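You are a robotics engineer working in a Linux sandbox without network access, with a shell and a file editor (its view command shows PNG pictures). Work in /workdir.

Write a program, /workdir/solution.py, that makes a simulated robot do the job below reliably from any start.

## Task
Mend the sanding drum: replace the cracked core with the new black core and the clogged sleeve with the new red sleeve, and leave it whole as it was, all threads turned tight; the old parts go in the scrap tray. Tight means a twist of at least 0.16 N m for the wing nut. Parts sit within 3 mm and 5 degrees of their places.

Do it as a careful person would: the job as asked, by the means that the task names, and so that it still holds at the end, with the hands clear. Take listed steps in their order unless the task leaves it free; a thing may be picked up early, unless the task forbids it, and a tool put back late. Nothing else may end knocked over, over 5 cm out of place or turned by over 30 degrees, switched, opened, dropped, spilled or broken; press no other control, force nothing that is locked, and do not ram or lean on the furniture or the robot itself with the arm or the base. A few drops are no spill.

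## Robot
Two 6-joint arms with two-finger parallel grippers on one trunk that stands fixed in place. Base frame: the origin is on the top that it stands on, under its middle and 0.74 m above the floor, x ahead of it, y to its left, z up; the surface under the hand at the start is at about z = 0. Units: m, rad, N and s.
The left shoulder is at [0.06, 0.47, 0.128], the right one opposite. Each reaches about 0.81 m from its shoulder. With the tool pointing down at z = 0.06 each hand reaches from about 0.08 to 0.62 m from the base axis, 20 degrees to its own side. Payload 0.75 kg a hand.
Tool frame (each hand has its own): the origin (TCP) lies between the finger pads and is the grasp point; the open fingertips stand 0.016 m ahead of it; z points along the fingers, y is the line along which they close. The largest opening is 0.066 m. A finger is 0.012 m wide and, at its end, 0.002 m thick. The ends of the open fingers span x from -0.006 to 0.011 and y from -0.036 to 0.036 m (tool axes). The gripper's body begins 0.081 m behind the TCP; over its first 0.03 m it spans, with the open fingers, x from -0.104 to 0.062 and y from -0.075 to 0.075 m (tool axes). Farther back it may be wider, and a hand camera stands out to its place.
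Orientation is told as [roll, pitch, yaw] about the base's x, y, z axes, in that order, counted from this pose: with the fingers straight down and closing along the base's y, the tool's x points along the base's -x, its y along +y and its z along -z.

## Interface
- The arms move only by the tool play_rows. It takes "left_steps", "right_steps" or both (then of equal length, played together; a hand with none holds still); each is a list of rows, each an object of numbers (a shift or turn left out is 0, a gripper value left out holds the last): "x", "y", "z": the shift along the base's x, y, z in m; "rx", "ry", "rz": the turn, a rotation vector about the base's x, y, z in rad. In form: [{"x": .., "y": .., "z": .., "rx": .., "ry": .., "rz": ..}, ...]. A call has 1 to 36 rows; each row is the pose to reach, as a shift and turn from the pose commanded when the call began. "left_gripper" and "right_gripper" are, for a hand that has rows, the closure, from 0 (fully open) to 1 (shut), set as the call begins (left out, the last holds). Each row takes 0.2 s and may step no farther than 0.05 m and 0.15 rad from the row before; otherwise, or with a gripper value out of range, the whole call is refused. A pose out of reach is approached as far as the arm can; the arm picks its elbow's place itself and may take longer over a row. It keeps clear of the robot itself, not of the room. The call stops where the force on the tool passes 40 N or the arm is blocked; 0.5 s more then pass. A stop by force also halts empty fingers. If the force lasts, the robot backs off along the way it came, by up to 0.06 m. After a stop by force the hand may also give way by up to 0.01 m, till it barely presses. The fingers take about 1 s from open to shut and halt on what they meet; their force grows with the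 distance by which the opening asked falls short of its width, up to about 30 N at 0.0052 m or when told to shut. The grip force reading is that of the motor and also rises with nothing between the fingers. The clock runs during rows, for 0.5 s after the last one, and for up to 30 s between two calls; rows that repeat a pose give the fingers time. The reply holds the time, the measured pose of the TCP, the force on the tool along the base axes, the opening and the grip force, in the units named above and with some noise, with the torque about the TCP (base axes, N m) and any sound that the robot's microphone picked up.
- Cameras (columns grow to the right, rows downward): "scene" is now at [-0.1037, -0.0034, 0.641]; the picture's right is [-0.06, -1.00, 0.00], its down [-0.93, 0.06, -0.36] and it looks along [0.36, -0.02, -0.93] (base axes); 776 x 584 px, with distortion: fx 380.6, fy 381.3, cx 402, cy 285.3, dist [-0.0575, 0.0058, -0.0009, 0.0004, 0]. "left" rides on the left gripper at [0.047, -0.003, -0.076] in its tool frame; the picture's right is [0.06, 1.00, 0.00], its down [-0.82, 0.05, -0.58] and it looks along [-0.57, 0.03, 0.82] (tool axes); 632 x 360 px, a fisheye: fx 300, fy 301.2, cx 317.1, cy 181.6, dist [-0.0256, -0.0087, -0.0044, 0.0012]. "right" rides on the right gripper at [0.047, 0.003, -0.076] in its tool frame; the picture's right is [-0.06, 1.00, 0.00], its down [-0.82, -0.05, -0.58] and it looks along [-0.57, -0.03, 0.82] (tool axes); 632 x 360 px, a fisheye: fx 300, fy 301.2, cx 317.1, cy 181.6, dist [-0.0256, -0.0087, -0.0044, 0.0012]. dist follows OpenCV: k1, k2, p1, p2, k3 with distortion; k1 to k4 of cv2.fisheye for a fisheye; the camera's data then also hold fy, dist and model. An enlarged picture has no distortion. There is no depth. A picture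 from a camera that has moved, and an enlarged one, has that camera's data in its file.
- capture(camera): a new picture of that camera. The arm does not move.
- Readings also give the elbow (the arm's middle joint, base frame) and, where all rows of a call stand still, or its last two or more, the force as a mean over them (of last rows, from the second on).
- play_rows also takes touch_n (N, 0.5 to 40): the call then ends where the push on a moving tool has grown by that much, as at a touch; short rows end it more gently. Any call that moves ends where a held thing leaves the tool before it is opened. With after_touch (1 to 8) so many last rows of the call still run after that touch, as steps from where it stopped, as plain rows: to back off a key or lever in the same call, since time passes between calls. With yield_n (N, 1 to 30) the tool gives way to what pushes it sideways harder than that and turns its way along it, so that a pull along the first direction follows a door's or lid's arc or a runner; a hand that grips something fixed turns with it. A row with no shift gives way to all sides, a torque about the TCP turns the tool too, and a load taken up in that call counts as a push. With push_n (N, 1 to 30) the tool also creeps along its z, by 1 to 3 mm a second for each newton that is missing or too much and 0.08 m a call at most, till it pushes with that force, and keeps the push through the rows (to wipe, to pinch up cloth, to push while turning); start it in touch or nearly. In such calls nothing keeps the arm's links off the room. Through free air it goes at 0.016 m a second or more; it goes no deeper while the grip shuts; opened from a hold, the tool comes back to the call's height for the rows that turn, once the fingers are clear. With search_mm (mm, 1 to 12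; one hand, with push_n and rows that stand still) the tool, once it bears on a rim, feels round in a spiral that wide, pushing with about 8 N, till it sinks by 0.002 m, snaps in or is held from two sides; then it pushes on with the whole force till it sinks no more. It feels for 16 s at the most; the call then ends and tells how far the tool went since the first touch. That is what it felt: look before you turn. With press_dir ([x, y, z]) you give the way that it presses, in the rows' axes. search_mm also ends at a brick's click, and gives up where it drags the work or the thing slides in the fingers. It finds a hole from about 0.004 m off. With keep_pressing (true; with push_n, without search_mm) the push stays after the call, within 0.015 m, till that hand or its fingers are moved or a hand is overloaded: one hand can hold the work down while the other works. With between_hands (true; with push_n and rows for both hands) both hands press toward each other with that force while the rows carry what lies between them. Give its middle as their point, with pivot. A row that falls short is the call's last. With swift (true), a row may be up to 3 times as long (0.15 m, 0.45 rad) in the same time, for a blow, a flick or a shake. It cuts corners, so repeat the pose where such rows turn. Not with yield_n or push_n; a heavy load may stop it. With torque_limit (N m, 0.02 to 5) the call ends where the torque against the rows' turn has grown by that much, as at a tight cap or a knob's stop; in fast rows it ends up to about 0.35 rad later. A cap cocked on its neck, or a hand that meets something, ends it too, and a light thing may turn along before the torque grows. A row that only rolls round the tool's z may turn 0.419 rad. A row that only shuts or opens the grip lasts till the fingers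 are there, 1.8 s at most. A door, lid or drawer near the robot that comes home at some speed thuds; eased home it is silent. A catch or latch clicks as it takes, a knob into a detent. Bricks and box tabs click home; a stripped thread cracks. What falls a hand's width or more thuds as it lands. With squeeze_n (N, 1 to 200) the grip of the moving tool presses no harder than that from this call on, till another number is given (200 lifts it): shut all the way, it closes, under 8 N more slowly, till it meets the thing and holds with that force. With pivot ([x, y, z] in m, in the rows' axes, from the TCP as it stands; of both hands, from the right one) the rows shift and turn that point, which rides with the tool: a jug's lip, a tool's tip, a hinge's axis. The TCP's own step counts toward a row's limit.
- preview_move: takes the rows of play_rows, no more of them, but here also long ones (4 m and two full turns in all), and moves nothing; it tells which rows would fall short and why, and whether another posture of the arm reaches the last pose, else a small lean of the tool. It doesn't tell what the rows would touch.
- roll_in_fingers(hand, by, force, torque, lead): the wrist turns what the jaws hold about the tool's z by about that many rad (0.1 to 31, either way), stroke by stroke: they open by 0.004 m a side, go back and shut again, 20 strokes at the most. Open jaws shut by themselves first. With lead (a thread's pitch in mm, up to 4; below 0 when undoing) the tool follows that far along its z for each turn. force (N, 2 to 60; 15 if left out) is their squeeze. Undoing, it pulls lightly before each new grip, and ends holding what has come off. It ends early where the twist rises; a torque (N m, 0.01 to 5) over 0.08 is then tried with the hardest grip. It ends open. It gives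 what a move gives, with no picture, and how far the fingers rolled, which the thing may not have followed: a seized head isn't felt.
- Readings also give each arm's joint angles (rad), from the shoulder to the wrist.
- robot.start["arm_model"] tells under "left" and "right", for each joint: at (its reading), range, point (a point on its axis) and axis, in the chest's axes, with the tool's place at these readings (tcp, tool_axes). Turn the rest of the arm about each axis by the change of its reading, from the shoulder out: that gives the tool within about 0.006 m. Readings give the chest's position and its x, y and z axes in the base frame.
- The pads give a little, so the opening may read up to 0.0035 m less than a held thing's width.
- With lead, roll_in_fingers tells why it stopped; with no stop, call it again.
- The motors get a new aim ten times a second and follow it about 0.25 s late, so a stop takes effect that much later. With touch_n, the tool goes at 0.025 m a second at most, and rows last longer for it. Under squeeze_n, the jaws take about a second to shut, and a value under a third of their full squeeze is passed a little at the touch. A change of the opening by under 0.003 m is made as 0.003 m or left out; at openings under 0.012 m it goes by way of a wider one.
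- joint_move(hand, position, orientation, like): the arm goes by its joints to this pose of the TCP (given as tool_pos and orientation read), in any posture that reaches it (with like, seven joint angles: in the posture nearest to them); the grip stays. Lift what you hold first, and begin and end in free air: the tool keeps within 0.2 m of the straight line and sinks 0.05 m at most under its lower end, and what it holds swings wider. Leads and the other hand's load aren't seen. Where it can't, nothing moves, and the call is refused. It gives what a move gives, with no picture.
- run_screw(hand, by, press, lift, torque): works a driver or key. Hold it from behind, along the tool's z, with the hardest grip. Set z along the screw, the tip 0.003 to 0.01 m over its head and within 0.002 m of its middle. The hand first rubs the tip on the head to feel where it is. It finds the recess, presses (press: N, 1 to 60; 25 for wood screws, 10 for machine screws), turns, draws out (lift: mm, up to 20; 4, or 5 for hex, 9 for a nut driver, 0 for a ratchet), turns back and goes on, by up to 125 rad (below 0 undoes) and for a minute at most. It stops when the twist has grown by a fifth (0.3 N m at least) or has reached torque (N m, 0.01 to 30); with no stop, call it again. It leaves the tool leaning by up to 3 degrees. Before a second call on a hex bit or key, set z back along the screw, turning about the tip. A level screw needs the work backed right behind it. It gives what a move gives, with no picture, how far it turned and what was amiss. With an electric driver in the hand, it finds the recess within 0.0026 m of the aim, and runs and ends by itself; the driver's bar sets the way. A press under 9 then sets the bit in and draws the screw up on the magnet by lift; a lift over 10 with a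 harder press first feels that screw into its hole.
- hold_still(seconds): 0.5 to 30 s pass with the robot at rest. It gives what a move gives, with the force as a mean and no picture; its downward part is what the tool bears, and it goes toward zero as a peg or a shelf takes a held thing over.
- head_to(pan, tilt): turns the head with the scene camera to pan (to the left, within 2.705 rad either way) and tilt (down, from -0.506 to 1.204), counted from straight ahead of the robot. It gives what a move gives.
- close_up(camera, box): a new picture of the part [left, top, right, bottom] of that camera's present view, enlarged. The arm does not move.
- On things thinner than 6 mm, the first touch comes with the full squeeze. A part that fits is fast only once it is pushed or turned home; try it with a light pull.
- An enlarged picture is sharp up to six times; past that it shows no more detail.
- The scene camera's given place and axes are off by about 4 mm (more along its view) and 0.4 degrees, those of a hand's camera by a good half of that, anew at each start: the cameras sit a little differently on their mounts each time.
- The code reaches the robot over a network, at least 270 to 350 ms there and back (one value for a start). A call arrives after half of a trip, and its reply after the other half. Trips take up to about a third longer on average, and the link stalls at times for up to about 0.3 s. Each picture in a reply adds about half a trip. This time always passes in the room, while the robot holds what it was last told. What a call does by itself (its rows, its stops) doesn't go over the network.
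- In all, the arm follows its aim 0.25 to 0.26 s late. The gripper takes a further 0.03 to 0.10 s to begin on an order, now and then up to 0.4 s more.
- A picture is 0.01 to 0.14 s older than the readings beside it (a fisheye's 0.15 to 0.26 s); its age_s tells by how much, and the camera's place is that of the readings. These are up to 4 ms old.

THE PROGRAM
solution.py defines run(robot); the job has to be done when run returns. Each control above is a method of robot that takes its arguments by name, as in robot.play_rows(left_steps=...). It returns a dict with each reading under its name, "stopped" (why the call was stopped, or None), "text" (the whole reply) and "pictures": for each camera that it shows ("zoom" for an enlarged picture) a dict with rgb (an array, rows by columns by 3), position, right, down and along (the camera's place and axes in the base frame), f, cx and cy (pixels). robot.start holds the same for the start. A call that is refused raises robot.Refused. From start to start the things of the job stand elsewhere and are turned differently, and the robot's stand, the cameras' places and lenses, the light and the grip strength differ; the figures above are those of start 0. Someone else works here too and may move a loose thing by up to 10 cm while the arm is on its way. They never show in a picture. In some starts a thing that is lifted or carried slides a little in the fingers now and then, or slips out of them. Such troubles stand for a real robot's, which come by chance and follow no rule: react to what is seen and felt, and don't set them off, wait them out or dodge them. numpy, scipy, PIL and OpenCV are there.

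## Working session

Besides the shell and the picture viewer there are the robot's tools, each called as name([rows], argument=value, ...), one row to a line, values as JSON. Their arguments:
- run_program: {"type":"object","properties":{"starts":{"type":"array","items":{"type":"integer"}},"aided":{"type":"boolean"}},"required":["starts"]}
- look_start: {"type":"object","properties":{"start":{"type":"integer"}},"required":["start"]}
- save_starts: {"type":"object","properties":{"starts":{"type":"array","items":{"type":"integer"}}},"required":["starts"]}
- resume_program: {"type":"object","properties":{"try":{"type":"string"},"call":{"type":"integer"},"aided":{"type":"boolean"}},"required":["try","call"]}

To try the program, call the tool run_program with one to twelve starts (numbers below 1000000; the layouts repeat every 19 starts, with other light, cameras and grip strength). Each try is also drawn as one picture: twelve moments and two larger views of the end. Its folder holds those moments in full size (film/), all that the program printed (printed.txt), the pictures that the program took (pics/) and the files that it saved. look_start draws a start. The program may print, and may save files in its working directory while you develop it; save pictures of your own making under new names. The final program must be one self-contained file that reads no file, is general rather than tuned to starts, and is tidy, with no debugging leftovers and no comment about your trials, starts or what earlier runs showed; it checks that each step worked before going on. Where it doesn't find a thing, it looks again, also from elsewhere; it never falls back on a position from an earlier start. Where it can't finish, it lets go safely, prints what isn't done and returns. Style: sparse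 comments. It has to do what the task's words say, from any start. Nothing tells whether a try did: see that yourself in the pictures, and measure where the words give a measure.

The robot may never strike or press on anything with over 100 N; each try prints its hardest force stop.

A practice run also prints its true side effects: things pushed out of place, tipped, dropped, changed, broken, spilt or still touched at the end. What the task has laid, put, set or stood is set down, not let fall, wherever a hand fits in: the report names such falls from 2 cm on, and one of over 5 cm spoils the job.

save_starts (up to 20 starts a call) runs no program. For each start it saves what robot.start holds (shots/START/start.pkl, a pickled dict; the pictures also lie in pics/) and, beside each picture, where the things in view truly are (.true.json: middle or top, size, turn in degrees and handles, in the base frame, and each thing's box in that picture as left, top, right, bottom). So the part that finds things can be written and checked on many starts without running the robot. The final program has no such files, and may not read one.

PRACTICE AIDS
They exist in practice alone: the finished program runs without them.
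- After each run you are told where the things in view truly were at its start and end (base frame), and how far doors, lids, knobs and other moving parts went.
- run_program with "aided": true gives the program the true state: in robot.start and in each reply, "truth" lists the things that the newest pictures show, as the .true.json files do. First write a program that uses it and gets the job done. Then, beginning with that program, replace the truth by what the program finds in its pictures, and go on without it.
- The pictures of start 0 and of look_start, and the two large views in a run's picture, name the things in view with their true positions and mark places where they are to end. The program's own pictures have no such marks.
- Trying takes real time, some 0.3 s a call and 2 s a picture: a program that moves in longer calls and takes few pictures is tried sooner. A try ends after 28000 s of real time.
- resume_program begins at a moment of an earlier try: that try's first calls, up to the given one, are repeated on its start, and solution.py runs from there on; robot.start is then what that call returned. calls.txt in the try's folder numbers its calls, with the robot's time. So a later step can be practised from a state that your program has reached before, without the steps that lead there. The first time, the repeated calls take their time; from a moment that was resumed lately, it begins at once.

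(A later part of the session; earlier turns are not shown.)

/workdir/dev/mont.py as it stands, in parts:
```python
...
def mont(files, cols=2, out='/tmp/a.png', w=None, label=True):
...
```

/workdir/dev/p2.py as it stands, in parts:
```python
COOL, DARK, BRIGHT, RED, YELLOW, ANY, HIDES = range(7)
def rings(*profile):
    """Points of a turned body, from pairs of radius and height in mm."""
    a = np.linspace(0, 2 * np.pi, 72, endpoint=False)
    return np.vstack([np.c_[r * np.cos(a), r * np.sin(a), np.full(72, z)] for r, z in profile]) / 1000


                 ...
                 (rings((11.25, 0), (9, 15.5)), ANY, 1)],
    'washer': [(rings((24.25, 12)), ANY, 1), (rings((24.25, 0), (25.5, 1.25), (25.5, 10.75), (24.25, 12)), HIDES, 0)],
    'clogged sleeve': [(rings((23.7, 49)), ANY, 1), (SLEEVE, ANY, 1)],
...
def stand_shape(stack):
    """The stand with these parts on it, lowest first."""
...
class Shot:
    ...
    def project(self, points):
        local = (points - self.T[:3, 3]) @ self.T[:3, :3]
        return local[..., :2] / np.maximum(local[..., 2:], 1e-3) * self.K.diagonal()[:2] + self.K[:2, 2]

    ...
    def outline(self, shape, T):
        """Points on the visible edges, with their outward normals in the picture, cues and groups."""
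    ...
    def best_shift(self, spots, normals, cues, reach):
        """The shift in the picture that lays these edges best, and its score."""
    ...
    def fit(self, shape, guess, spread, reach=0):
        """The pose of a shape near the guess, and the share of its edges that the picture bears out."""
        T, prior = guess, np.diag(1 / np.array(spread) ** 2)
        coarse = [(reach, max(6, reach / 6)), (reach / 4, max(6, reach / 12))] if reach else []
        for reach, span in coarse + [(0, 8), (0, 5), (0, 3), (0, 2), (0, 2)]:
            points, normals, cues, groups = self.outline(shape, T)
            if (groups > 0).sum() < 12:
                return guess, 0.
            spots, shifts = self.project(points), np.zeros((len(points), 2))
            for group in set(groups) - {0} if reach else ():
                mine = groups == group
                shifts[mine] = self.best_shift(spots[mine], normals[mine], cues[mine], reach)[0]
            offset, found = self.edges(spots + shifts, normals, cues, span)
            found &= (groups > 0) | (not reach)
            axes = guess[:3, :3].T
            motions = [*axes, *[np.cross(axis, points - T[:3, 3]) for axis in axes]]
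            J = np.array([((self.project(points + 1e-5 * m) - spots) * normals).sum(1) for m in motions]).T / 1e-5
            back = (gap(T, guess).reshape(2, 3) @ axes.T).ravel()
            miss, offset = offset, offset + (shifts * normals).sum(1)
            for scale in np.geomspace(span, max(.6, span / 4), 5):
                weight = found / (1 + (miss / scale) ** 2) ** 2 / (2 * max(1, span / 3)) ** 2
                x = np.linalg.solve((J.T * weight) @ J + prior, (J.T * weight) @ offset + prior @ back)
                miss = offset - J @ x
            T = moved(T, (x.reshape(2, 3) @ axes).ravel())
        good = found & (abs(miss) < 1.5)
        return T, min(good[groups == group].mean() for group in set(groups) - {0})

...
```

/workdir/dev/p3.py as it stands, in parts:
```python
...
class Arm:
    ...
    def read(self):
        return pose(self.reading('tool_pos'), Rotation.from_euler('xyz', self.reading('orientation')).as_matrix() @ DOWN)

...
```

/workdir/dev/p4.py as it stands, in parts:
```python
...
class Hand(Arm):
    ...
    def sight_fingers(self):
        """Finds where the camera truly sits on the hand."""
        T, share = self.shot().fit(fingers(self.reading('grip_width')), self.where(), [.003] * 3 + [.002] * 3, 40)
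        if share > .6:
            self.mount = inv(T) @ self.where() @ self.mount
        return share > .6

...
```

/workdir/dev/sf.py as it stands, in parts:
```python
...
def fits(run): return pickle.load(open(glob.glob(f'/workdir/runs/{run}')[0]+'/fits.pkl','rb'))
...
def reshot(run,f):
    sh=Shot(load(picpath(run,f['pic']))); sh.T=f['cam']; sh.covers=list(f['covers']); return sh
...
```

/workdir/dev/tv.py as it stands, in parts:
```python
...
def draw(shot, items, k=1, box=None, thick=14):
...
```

View /tmp/a.png

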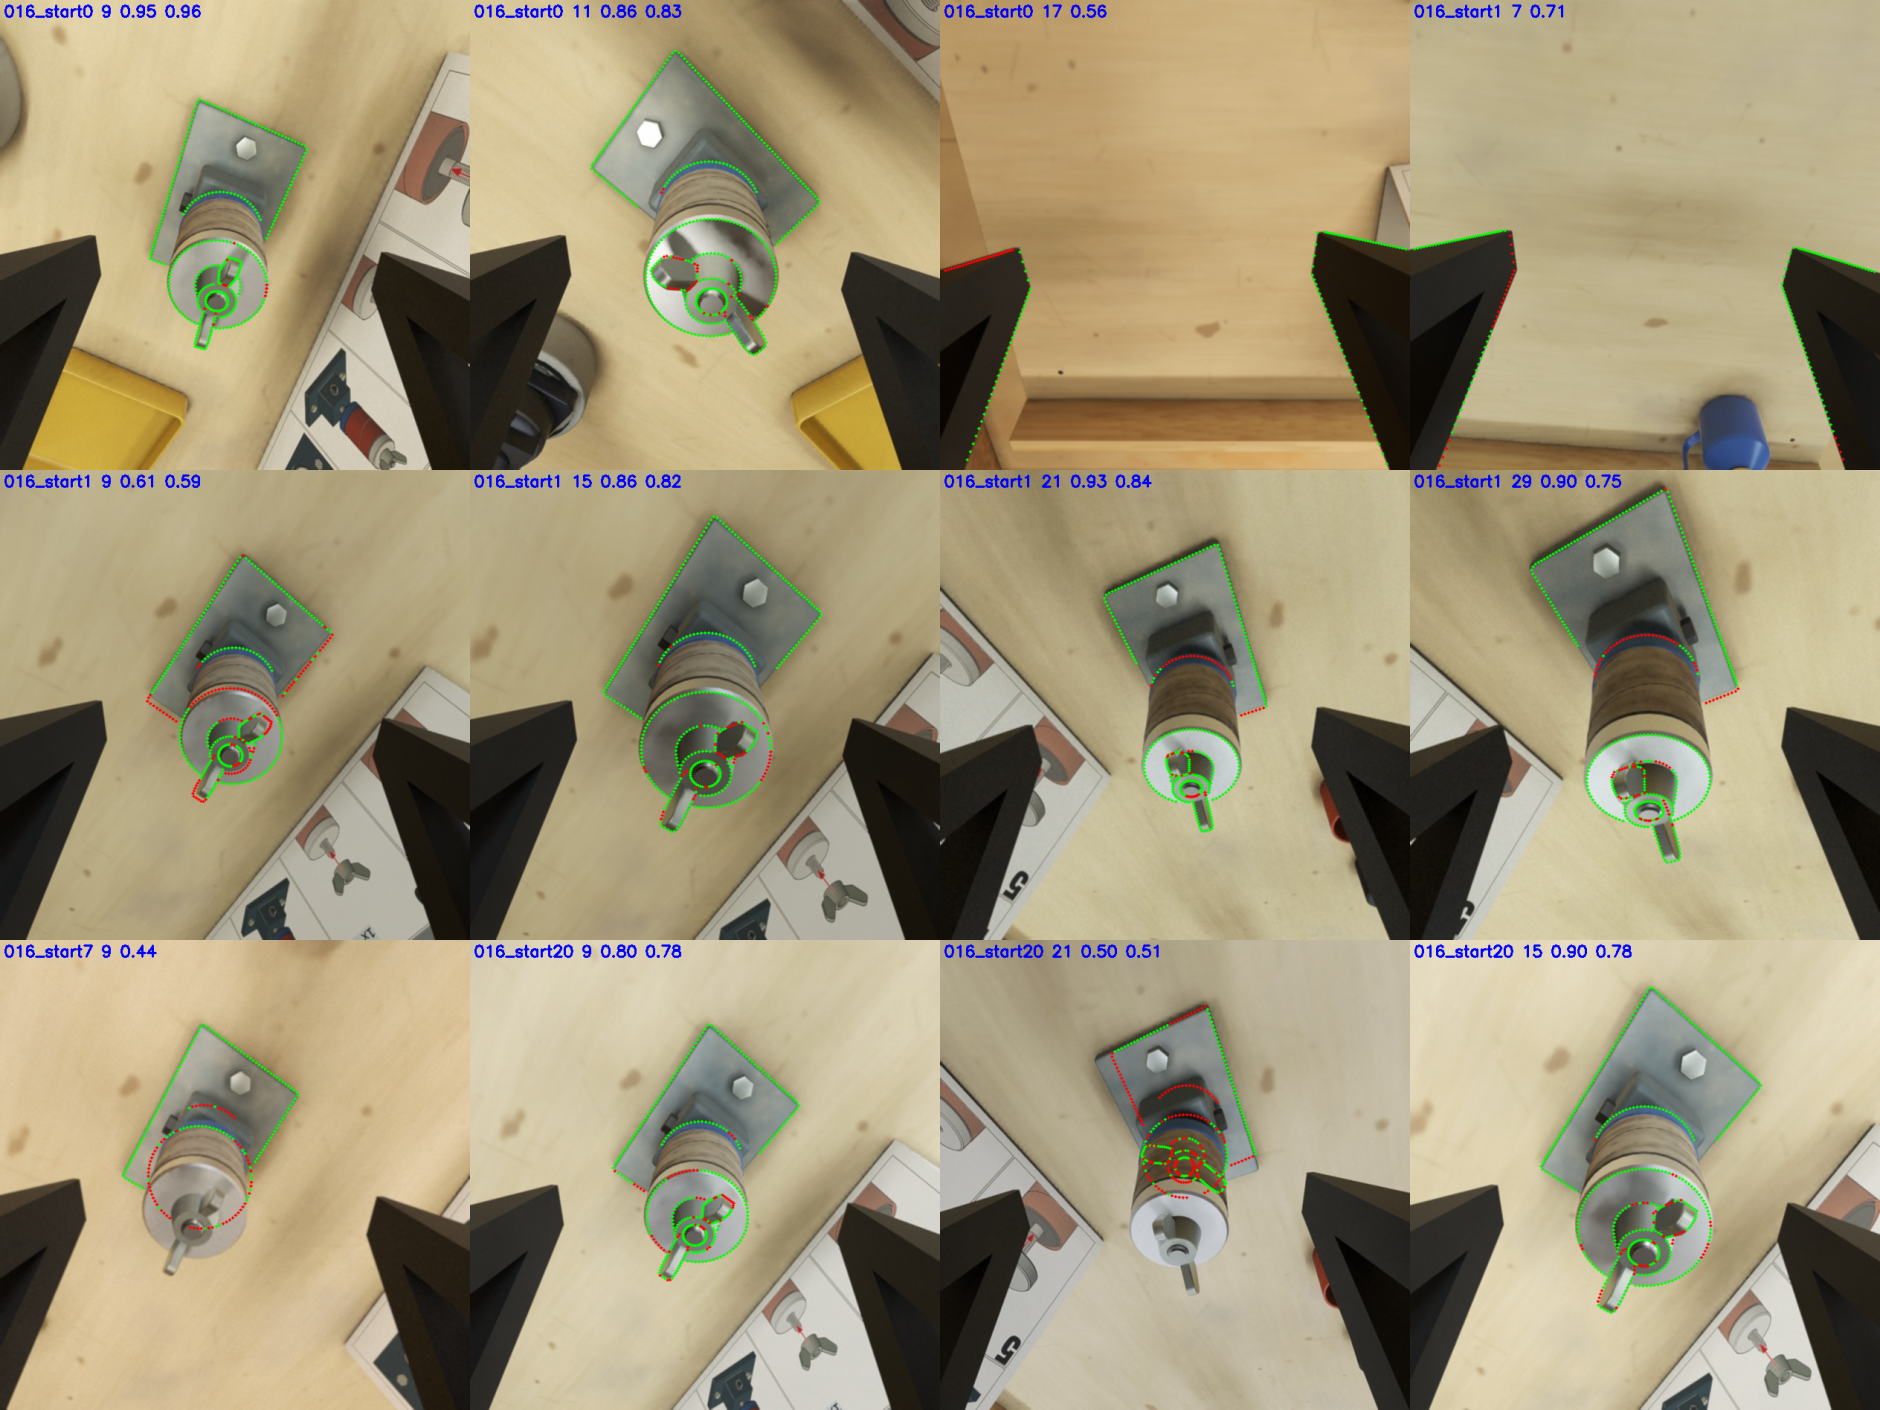

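```bash
cd /workdir/dev; python3 - <<'EOF'
s=open('p2.py').read()
s=s.replace("'washer': [(rings((24.25, 12)), ANY, 1)","'washer': [(rings((24.25, 12)), COOL, 1)")
a=s.index("        coarse = [(reach"); b=s.index("            offset, found = self.edges")
s=s[:a]+'''        coarse = [(reach, 6), (max(10, reach / 3), 6), (max(6, reach / 12), 5)] if reach else [(0, 8)]
        for stage, (reach, span) in enumerate(coarse + [(0, 5), (0, 3), (0, 2), (0, 2)]):
            points, normals, cues, groups = self.outline(shape, T)
            if (groups > 0).sum() < 12:
                return guess, 0.
            spots, shifts = self.project(points), np.zeros((len(points), 2))
            for group in set(groups) - {0} if reach else ():
                mine = groups == group if stage else groups > 0
                shifts[mine] = self.best_shift(spots[mine], normals[mine], cues[mine], reach)[0]
'''+s[b:]
open('p2.py','w').write(s)
s=open('p4.py').read()
s=s.replace("[.003] * 3 + [.002] * 3, 40","[.003] * 3 + [.004] * 3, 40")
open('p4.py','w').write(s)
EOF
cat > t8.py <<'EOF'
from sf import *
FULL=['cracked core','clogged sleeve','washer','wing nut']; ims=[]
for run in sorted(glob.glob('/workdir/runs/016*')):
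    run=run.split('/')[-1]; line=run
    for f in fits(run):
        sh=reshot(run,f) if f['who'] in ('see_stand','sight_fingers') else None
        if f['who']=='see_stand':
            T,q=sh.fit(stand_shape(FULL),f['guess'],f['spread'],f['reach']); line+=' %d:%.2f>%.2f'%(f['pic'],f['q'],q)
            if q<.85: ims.append(draw(sh,[(stand_shape(FULL),T)],thick=22))
        if f['who']=='sight_fingers':
            T,q=sh.fit(f['shape'],f['guess'],[.003]*3+[.004]*3,40); line+=' F%d:%.2f>%.2f'%(f['pic'],f['q'],q)
            if q<.85: ims.append(draw(sh,[(f['shape'],T)],thick=22))
    print(line)
mont(ims[:12],4,w=470)
EOF
python3 t8.py
```

```text
016_start0 F7:0.94>0.99 9:0.95>0.76 11:0.86>0.68 13:1.00>0.92 15:0.98>0.70 F17:0.56>0.95
016_start1 F7:0.71>0.77 9:0.61>0.74 11:0.96>0.70 13:1.00>0.87 15:0.86>0.60 F17:0.99>0.99 21:0.93>0.90 23:0.95>0.63 26:0.98>0.98 29:0.90>0.92
016_start10 F7:0.99>0.99 9:0.77>0.81 11:1.00>0.86 13:1.00>0.92 15:0.94>0.65 F17:1.00>1.00 21:0.93>0.93 23:0.99>0.67 25:0.81>0.81 28:0.92>0.92
016_start18 F7:1.00>1.00 9:0.92>0.84 11:0.83>0.71 13:1.00>0.90 15:0.88>0.61 F17:1.00>1.00 21:0.89>0.89 23:0.97>0.68 26:0.96>0.86 29:0.85>0.92
016_start20 F7:1.00>1.00 9:0.80>0.87 11:0.98>0.77 13:0.99>0.91 15:0.90>0.63 F17:0.89>0.93 21:0.50>0.91 23:0.16>0.00
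016_start7 F7:1.00>1.00 9:0.44>0.66
```

View /tmp/a.png

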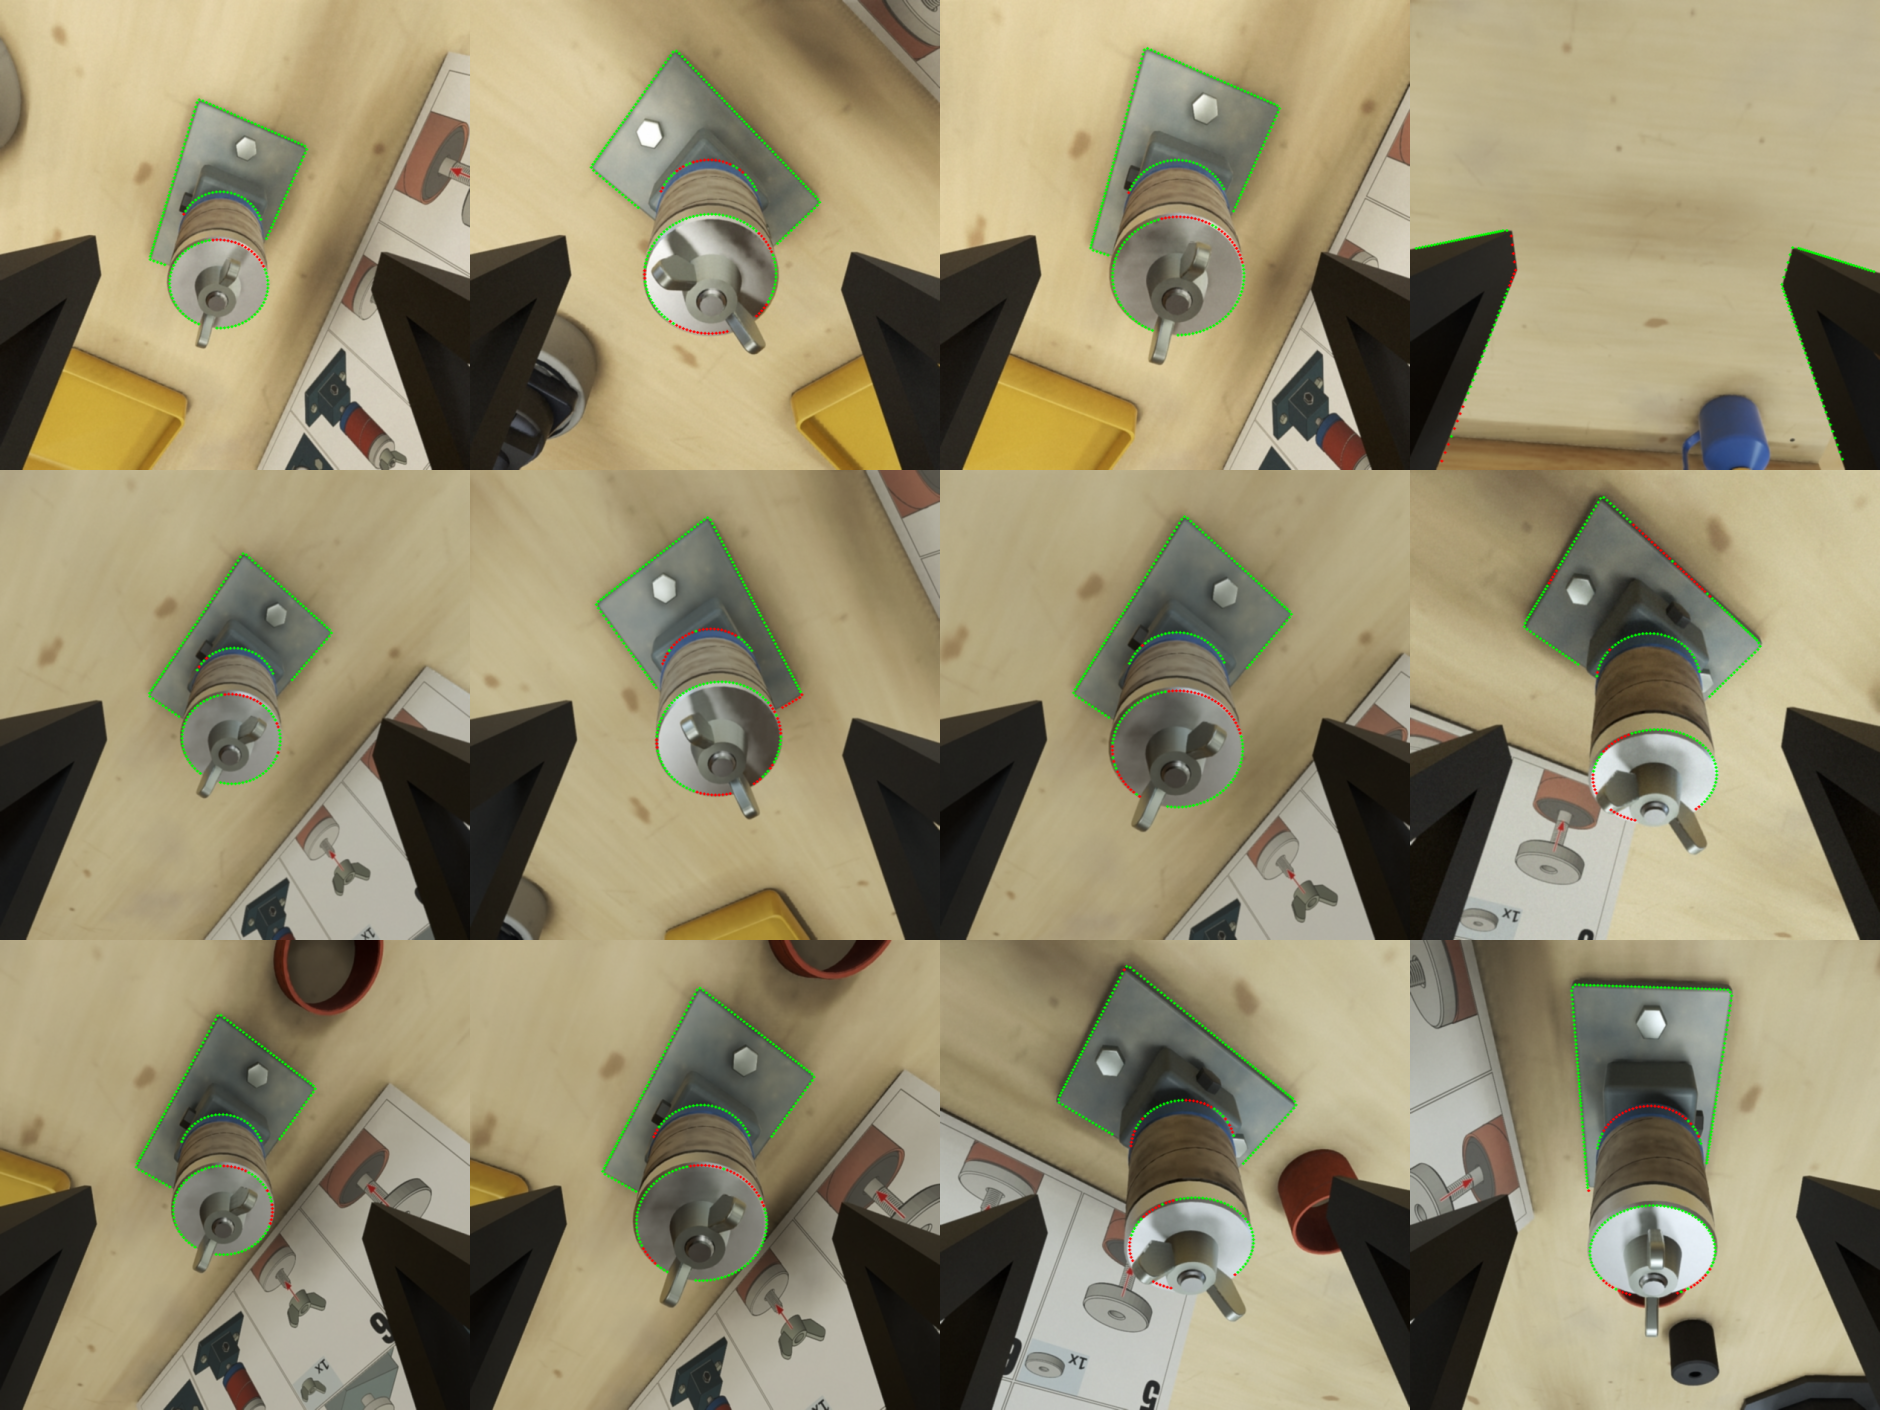

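```bash
cd /workdir; ls; ls dev; wc -l dev/p*.py dev/dv.py; cat dev/p1.py; cat dev/p2.py
```

```text
dev
pics
runs
shots
solution.py
start0
a2.pkl
a2.py
a3.py
a4.py
a5.py
ctl0.py
ctl1.py
dv.py
e1.py
e10.py
e11.py
e12.py
e2.py
e3.py
e4.py
e5.py
e6.py
e7.py
e8.py
e9.py
fit0.py
kin0.py
lib0.py
mk.sh
mont.py
p1.py
p2.py
p3.py
p4.py
p5.py
plot.py
sf.py
t1.py
t2.py
t3.py
t4.py
t5.py
t6.py
t7.py
t8.py
truth.py
tv.py
vis0.py
   82 dev/p1.py
  222 dev/p2.py
  127 dev/p3.py
  130 dev/p4.py
  326 dev/p5.py
   15 dev/plot.py
   61 dev/dv.py
  963 total
import re

import cv2
import numpy as np
from scipy.optimize import least_squares
from scipy.spatial import cKDTree
from scipy.spatial.transform import Rotation

inv, norm = np.linalg.inv, np.linalg.norm
DOWN = np.diag([-1., 1., -1.])


class Trouble(Exception):
    """A step did not work and cannot be mended."""


class Mishap(Exception):
    """A step went wrong and can be tried again."""


def turn(vector):
    return Rotation.from_rotvec(vector).as_matrix()


def turn_vector(R):
    return Rotation.from_matrix(R).as_rotvec()


def unit(v):
    return v / (norm(v, axis=-1, keepdims=True) + 1e-12)


def pose(p, R=None):
    T = np.eye(4)
    T[:3, 3] = p
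    T[:3, :3] = np.eye(3) if R is None else R
    return T


def upright(x, y, z=0., yaw=0.):
    return pose([x, y, z], turn([0, 0, yaw]))


def lifted(T, dz):
    return pose([0, 0, dz]) @ T


def apply(T, points):
    return np.asarray(points) @ T[:3, :3].T + T[:3, 3]


def gap(A, B):
    """Shift and turn that lead from pose A to pose B."""
    return np.r_[B[:3, 3] - A[:3, 3], turn_vector(B[:3, :3] @ A[:3, :3].T)]


def moved(T, step):
    return pose(T[:3, 3] + step[:3], turn(step[3:]) @ T[:3, :3])


def between(A, B, step, angle):
    g = gap(A, B)
    n = max(1, int(np.ceil(max(norm(g[:3]) / step, norm(g[3:]) / angle))))
    return [moved(A, g * i / n) for i in range(1, n + 1)]


def tool(p, yaw, tilt=0.):
    """Tool pose with the fingers down, leaning by tilt towards the heading yaw."""
    return pose(p, turn([0, 0, yaw]) @ turn([0, -tilt, 0]) @ DOWN)


def heading(T):
    return np.arctan2(-T[0, 1], T[1, 1])


def lean(T):
    return np.arctan2(-T[2, 0], -T[2, 2])


def wrap(angle, period=2 * np.pi):
    return (angle + period / 2) % period - period / 2

COOL, DARK, BRIGHT, RED, YELLOW, ANY, HIDES = range(7)


def rings(*profile):
    """Points of a turned body, from pairs of radius and height in mm."""
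    a = np.linspace(0, 2 * np.pi, 72, endpoint=False)
    return np.vstack([np.c_[r * np.cos(a), r * np.sin(a), np.full(72, z)] for r, z in profile]) / 1000


def slab(length, width, corner, *profile):
    """Points of a rounded rectangle, from pairs of inset and height in mm."""
    points = rings(*[(corner - inset, z) for inset, z in profile])
    return points + np.sign(points) * [length / 2 - corner, width / 2 - corner, 0] / 1000


def wing(side):
    edge = (9, 3), (13, 5), (22.5, 15), (24, 19.5), (23, 23), (20.5, 24.3), (16.5, 22.5), (9, 15)
    return np.array([[x, side * r, z] for r, z in edge for x in (-2.5, 2.5)]) / 1000


def fingers(width):
    corners = np.array([[9.1, .25, 16.8], [-1, .25, 16.8], [9.1, 1.7, 16.8], [-1, 1.7, 16.8],
                        [24.7, .25, -63.2], [-14.7, .25, -63.2], [24.7, 37.6, -63.2], [-14.7, 37.6, -63.2]]) / 1000
    return [((corners + [0, width / 2, 0]) * [1, side, 1], DARK, 2 + side) for side in (-1, 1)]


# A shape is a list of convex pieces, nearest first: points, look of the edge, group for the coarse search.
CORE = rings((21, 0), (23, 2), (23, 48), (21, 50))
SLEEVE = rings((25.5, 0), (26, .5), (26, 48.5), (25.5, 49))
SHAPES = {
    'wing nut': [(rings((5.25, 15.5)), ANY, 1), (wing(1), ANY, 1), (wing(-1), ANY, 1), (rings((9, 15.5)), ANY, 1),
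                 (rings((11.25, 0), (9, 15.5)), ANY, 1)],
    'washer': [(rings((24.25, 12)), COOL, 1), (rings((24.25, 0), (25.5, 1.25), (25.5, 10.75), (24.25, 12)), HIDES, 0)],
    'clogged sleeve': [(rings((23.7, 49)), ANY, 1), (SLEEVE, ANY, 1)],
    'red sleeve': [(rings((23.7, 49)), ANY, 0), (SLEEVE, RED, 1)],
    'cracked core': [(CORE, ANY, 1)],
    'black core': [(CORE, DARK, 1)],
    'tray': [(slab(170, 130, 12, (3, 0), (0, 35)), YELLOW, 1)]}
SEATS = {'wing nut': .136, 'washer': .124, 'clogged sleeve': .074, 'red sleeve': .074, 'cracked core': .074,
         'black core': .074}
TIP = .154
CELL = .0025
GRID = np.moveaxis(np.mgrid[-.15:.6:CELL, -.55:.55:CELL], 0, -1)

# Size, height and colour of the patch that a thing makes on the bench.
PATCHES = {
    'stand': ((.08, .12), .008, lambda light, red, yellow: (red + yellow < -.13) & (light > -.9) & (light < .05)),
    'tray': ((.17, .13), .018, lambda light, red, yellow: (yellow > .28) & (red < .25)),
    'black core': ((.046, .046), .025, lambda light, red, yellow: (light < -1) & (red < .2)),
    'red sleeve': ((.052, .052), .025, lambda light, red, yellow: red > .3)}


def is_bench(light, red, yellow):
    return (light > -.75) & (red + yellow > -.11) & (red + yellow < .28)


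def stand_shape(stack):
    """The stand with these parts on it, lowest first."""
    top = 1000 * max([.074] + [SEATS[name] + SHAPES[name][-1][0][:, 2].max() for name in stack])
    pieces = [] if 'wing nut' in stack else [(rings((3.75, 154)), ANY, 0), (rings((3.75, 154), (5, 152.7), (5, top)), HIDES, 0)]
    shown = [name for name in stack if name != 'wing nut'][-1:]
    for name in reversed(stack):
        pieces += [(points + [0, 0, SEATS[name]], cue if name in shown else HIDES, 2 * group)
                   for points, cue, group in SHAPES[name]]
    return pieces + [(rings((26, 62), (26.5, 62.7), (26.5, 73.3), (26, 74)), COOL, 0 if stack else 2),
                     (slab(54, 54, 4, (0, 8), (0, 48)), HIDES, 0),
                     (slab(80, 120, 1.5, (.7, 0), (0, 1), (0, 7), (.7, 8)), COOL, 1)]


def sample(image, spots):
    flat = spots.astype(np.float32).reshape(len(spots), -1, 2)
    return cv2.remap(image, flat, None, cv2.INTER_LINEAR, borderMode=cv2.BORDER_REPLICATE).reshape(*spots.shape[:-1], -1)


class Shot:
    """A picture, and the fitting of shapes to its edges."""

    def __init__(self, picture, correction=np.eye(4)):
        axes = Rotation.from_matrix(np.array([picture[k] for k in ('right', 'down', 'along')]).T).as_matrix()
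        self.T = correction @ pose(picture['position'], axes)
        self.K = np.array([[picture['f'], 0, picture['cx']], [0, picture.get('fy', picture['f']), picture['cy']], [0, 0, 1]])
        rgb = cv2.undistort(picture['rgb'], self.K, np.array(picture.get('dist', np.zeros(5)), float))
        self.image = cv2.GaussianBlur(rgb.astype(np.float32), (0, 0), .7)
        r, g, b = np.log(cv2.GaussianBlur(self.image, (0, 0), .8) + 12).transpose(2, 0, 1)
        light = (r + g + b) / 3
        self.cues = np.stack([4 * (b - r), -1.5 * light, 4 * light, 3 * (r - g), 3 * (g - b), 5 * light])
        self.covers = []

    def project(self, points):
        local = (points - self.T[:3, 3]) @ self.T[:3, :3]
        return local[..., :2] / np.maximum(local[..., 2:], 1e-3) * self.K.diagonal()[:2] + self.K[:2, 2]

    def hull(self, points):
        points = points[cv2.convexHull(self.project(points).astype(np.float32), returnPoints=False)[:, 0]]
        points = np.vstack([points, points[:1]])
        spots = self.project(points)
        return points, spots, unit(np.diff(spots, axis=0))[:, ::-1] * [1, -1]

    def cover(self, shape, T):
        self.covers += [self.hull(apply(T, piece[0])) for piece in shape]

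    def shows(self, spots, covers, margin=3):
        seen = ((spots > 5) & (spots < np.array(self.image.shape[1::-1]) - 6)).all(-1)
        for _, corners, normals in covers:
            seen &= (spots @ normals.T - (corners[:-1] * normals).sum(1)).max(-1) > margin
        return seen

    def outline(self, shape, T):
        """Points on the visible edges, with their outward normals in the picture, cues and groups."""
        covers, found = list(self.covers), []
        for points, cue, group in shape:
            corners, spots, normals = hull = self.hull(apply(T, points))
            run = np.r_[0, np.cumsum(norm(np.diff(spots, axis=0), axis=1))]
            at = np.linspace(0, run[-1], int(np.clip(run[-1] / 5, 40, 300)), endpoint=False)
            points = np.c_[[np.interp(at, run, c) for c in corners.T]].T
            keep = self.shows(self.project(points), covers) & (cue != HIDES)
            side = np.searchsorted(run, at[keep], 'right') - 1
            found.append((points[keep], normals[side], np.full(len(side), cue), np.full(len(side), group)))
            covers.append(hull)
        return [np.concatenate(column) for column in zip(*found)]

    def read_cues(self, spots, cues, blur=0):
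        values = np.zeros(spots.shape[:-1])
        for cue in set(cues):
            image = cv2.GaussianBlur(self.cues[cue], (0, 0), blur) if blur else self.cues[cue]
            values[cues == cue] = sample(image, spots[cues == cue])[..., 0]
        return values

    def best_shift(self, spots, normals, cues, reach):
        """The shift in the picture that lays these edges best, and its score."""
        step = max(1.5, reach / 25)
        line = np.arange(-reach, reach + step / 2, step) if reach else np.zeros(1)
        shifts = np.stack(np.meshgrid(line, line), -1).reshape(-1, 2)
        few = slice(None, None, 1 + len(spots) // 120)
        spots, across, cues = spots[few, None] + shifts, (step + 1) * normals[few, None], cues[few]
        along = across[..., ::-1] * [1, -1]
        a, b, c, d = self.read_cues(np.stack([spots - across, spots + across, spots - along, spots + along], 1),
                                    cues, step / 2).transpose(1, 0, 2)
        score = (np.where(cues[:, None] == ANY, abs(a - b), a - b) - abs(c - d)).clip(-.2, .6).mean(0)
        return shifts[score.argmax()], score.max()

    def edges(self, spots, normals, cues, span):
        """How far along its normal each edge lies, and whether one was found."""
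        t = np.arange(-span - 4, span + 4.1, .5)
        line = spots[:, None] + t[:, None] * normals[:, None]
        along = normals[:, None, ::-1] * [1.5, -1.5]
        colour = sum(sample(self.image, line + k * along) for k in (-1, 0, 1)) / 3
        slope = norm(colour[:, 2:] - colour[:, :-2], axis=2)[:, 6:-6]
        cue = self.read_cues(line, cues)
        fits = np.where(cues[:, None] == ANY, 1, (cue[:, :-16] + cue[:, 3:-13] - cue[:, 13:-3] - cue[:, 16:]).clip(0, 2) / 2)
        t, peak = t[8:-8], (slope[:, 1:-1] >= slope[:, :-2]) & (slope[:, 1:-1] >= slope[:, 2:])
        score = np.sqrt(slope[:, 1:-1]) * fits * peak * np.exp(-(t / span) ** 2)
        i, k = np.arange(len(spots)), score.argmax(1)
        a, b, c = slope[i, k], slope[i, k + 1], slope[i, k + 2]
        return t[k] + .25 * (a - c) / np.minimum(a - 2 * b + c, -1e-6), peak[i, k] & (fits[i, k] > .15) & (b > 3)

    def fit(self, shape, guess, spread, reach=0):
        """The pose of a shape near the guess, and the share of its edges that the picture bears out."""
        T, prior = guess, np.diag(1 / np.array(spread) ** 2)
        coarse = [(reach, 6), (max(10, reach / 3), 6), (max(6, reach / 12), 5)] if reach else [(0, 8)]
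        for stage, (reach, span) in enumerate(coarse + [(0, 5), (0, 3), (0, 2), (0, 2)]):
            points, normals, cues, groups = self.outline(shape, T)
            if (groups > 0).sum() < 12:
                return guess, 0.
            spots, shifts = self.project(points), np.zeros((len(points), 2))
            for group in set(groups) - {0} if reach else ():
                mine = groups == group if stage else groups > 0
                shifts[mine] = self.best_shift(spots[mine], normals[mine], cues[mine], reach)[0]
            offset, found = self.edges(spots + shifts, normals, cues, span)
            found &= (groups > 0) | (not reach)
            axes = guess[:3, :3].T
            motions = [*axes, *[np.cross(axis, points - T[:3, 3]) for axis in axes]]
            J = np.array([((self.project(points + 1e-5 * m) - spots) * normals).sum(1) for m in motions]).T / 1e-5
            back = (gap(T, guess).reshape(2, 3) @ axes.T).ravel()
            miss, offset = offset, offset + (shifts * normals).sum(1)
            for scale in np.geomspace(span, max(.6, span / 4), 5):
                weight = found / (1 + (miss / scale) ** 2) ** 2 / (2 * max(1, span / 3)) ** 2
                x = np.linalg.solve((J.T * weight) @ J + prior, (J.T * weight) @ offset + prior @ back)
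                miss = offset - J @ x
            T = moved(T, (x.reshape(2, 3) @ axes).ravel())
        good = found & (abs(miss) < 1.5)
        return T, min(good[groups == group].mean() for group in set(groups) - {0})

    def chart(self, height):
        """The level at this height seen from above: light, red and yellow against the bench's, and what is in view."""
        spots = self.project(np.dstack([GRID, np.full(GRID.shape[:2], height)]))
        seen = self.shows(spots, self.covers)
        r, g, b = np.log(sample(self.image, spots) + 12).transpose(2, 0, 1)
        tints = np.array([(r + g + b) / 3, r - g, g - b])
        bench = seen & (tints[0] > 4.5) & (tints[1] + tints[2] > .15) & (tints[2] < .5)
        return *(tints - (np.median(tints[:, bench], 1)[:, None, None] if bench.any() else 0)), seen

    def candidates(self, name):
        """Places where a patch of the thing's colour and size has bare bench around it, best first."""
        size, height, colour = PATCHES[name]
        light, red, yellow, seen = self.chart(height)
        mask, other = colour(light, red, yellow), ~is_bench(light, red, yellow)
        yaws = np.arange(0, np.pi, np.pi / 18) if size[0] != size[1] else [0.]
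        half = int((norm(size) / 2 + .03) / CELL)
        cells = np.moveaxis(np.mgrid[-half:half + 1, -half:half + 1], 0, -1) * CELL
        scores = []
        for yaw in yaws:
            out = (abs(cells @ turn([0, 0, yaw])[:2, :2]) - np.array(size) / 2).max(-1)
            inner, band = out < 0, (out > .012) & (out < .028)
            hits, area, clutter, around = [cv2.filter2D((m & seen).astype(np.float32), -1, k / k.sum(), borderType=0)
                                           for m, k in ((mask, inner), (seen, inner), (other, band), (seen, band))]
            scores.append(hits / (area + .1) * (1 - 1.6 * clutter / (around + .05)))
        score, which = np.max(scores, 0), np.argmax(scores, 0)
        for _ in range(8):
            at = np.unravel_index(score.argmax(), score.shape)
            if score[at] > .08:
                yield upright(*GRID[at], 0, yaws[which[at]])
            score[norm(GRID - GRID[at], axis=2) < min(size)] = 0

    def find(self, name, shape):
        for guess in self.candidates(name):
            T, share = self.fit(shape, guess, [.01, .01, 1e-4, 1e-4, 1e-4, .1], .012 * self.K[0, 0] / self.T[2, 3])
            if share > (.5 if name == 'tray' else .7):
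                return T
        return None
```

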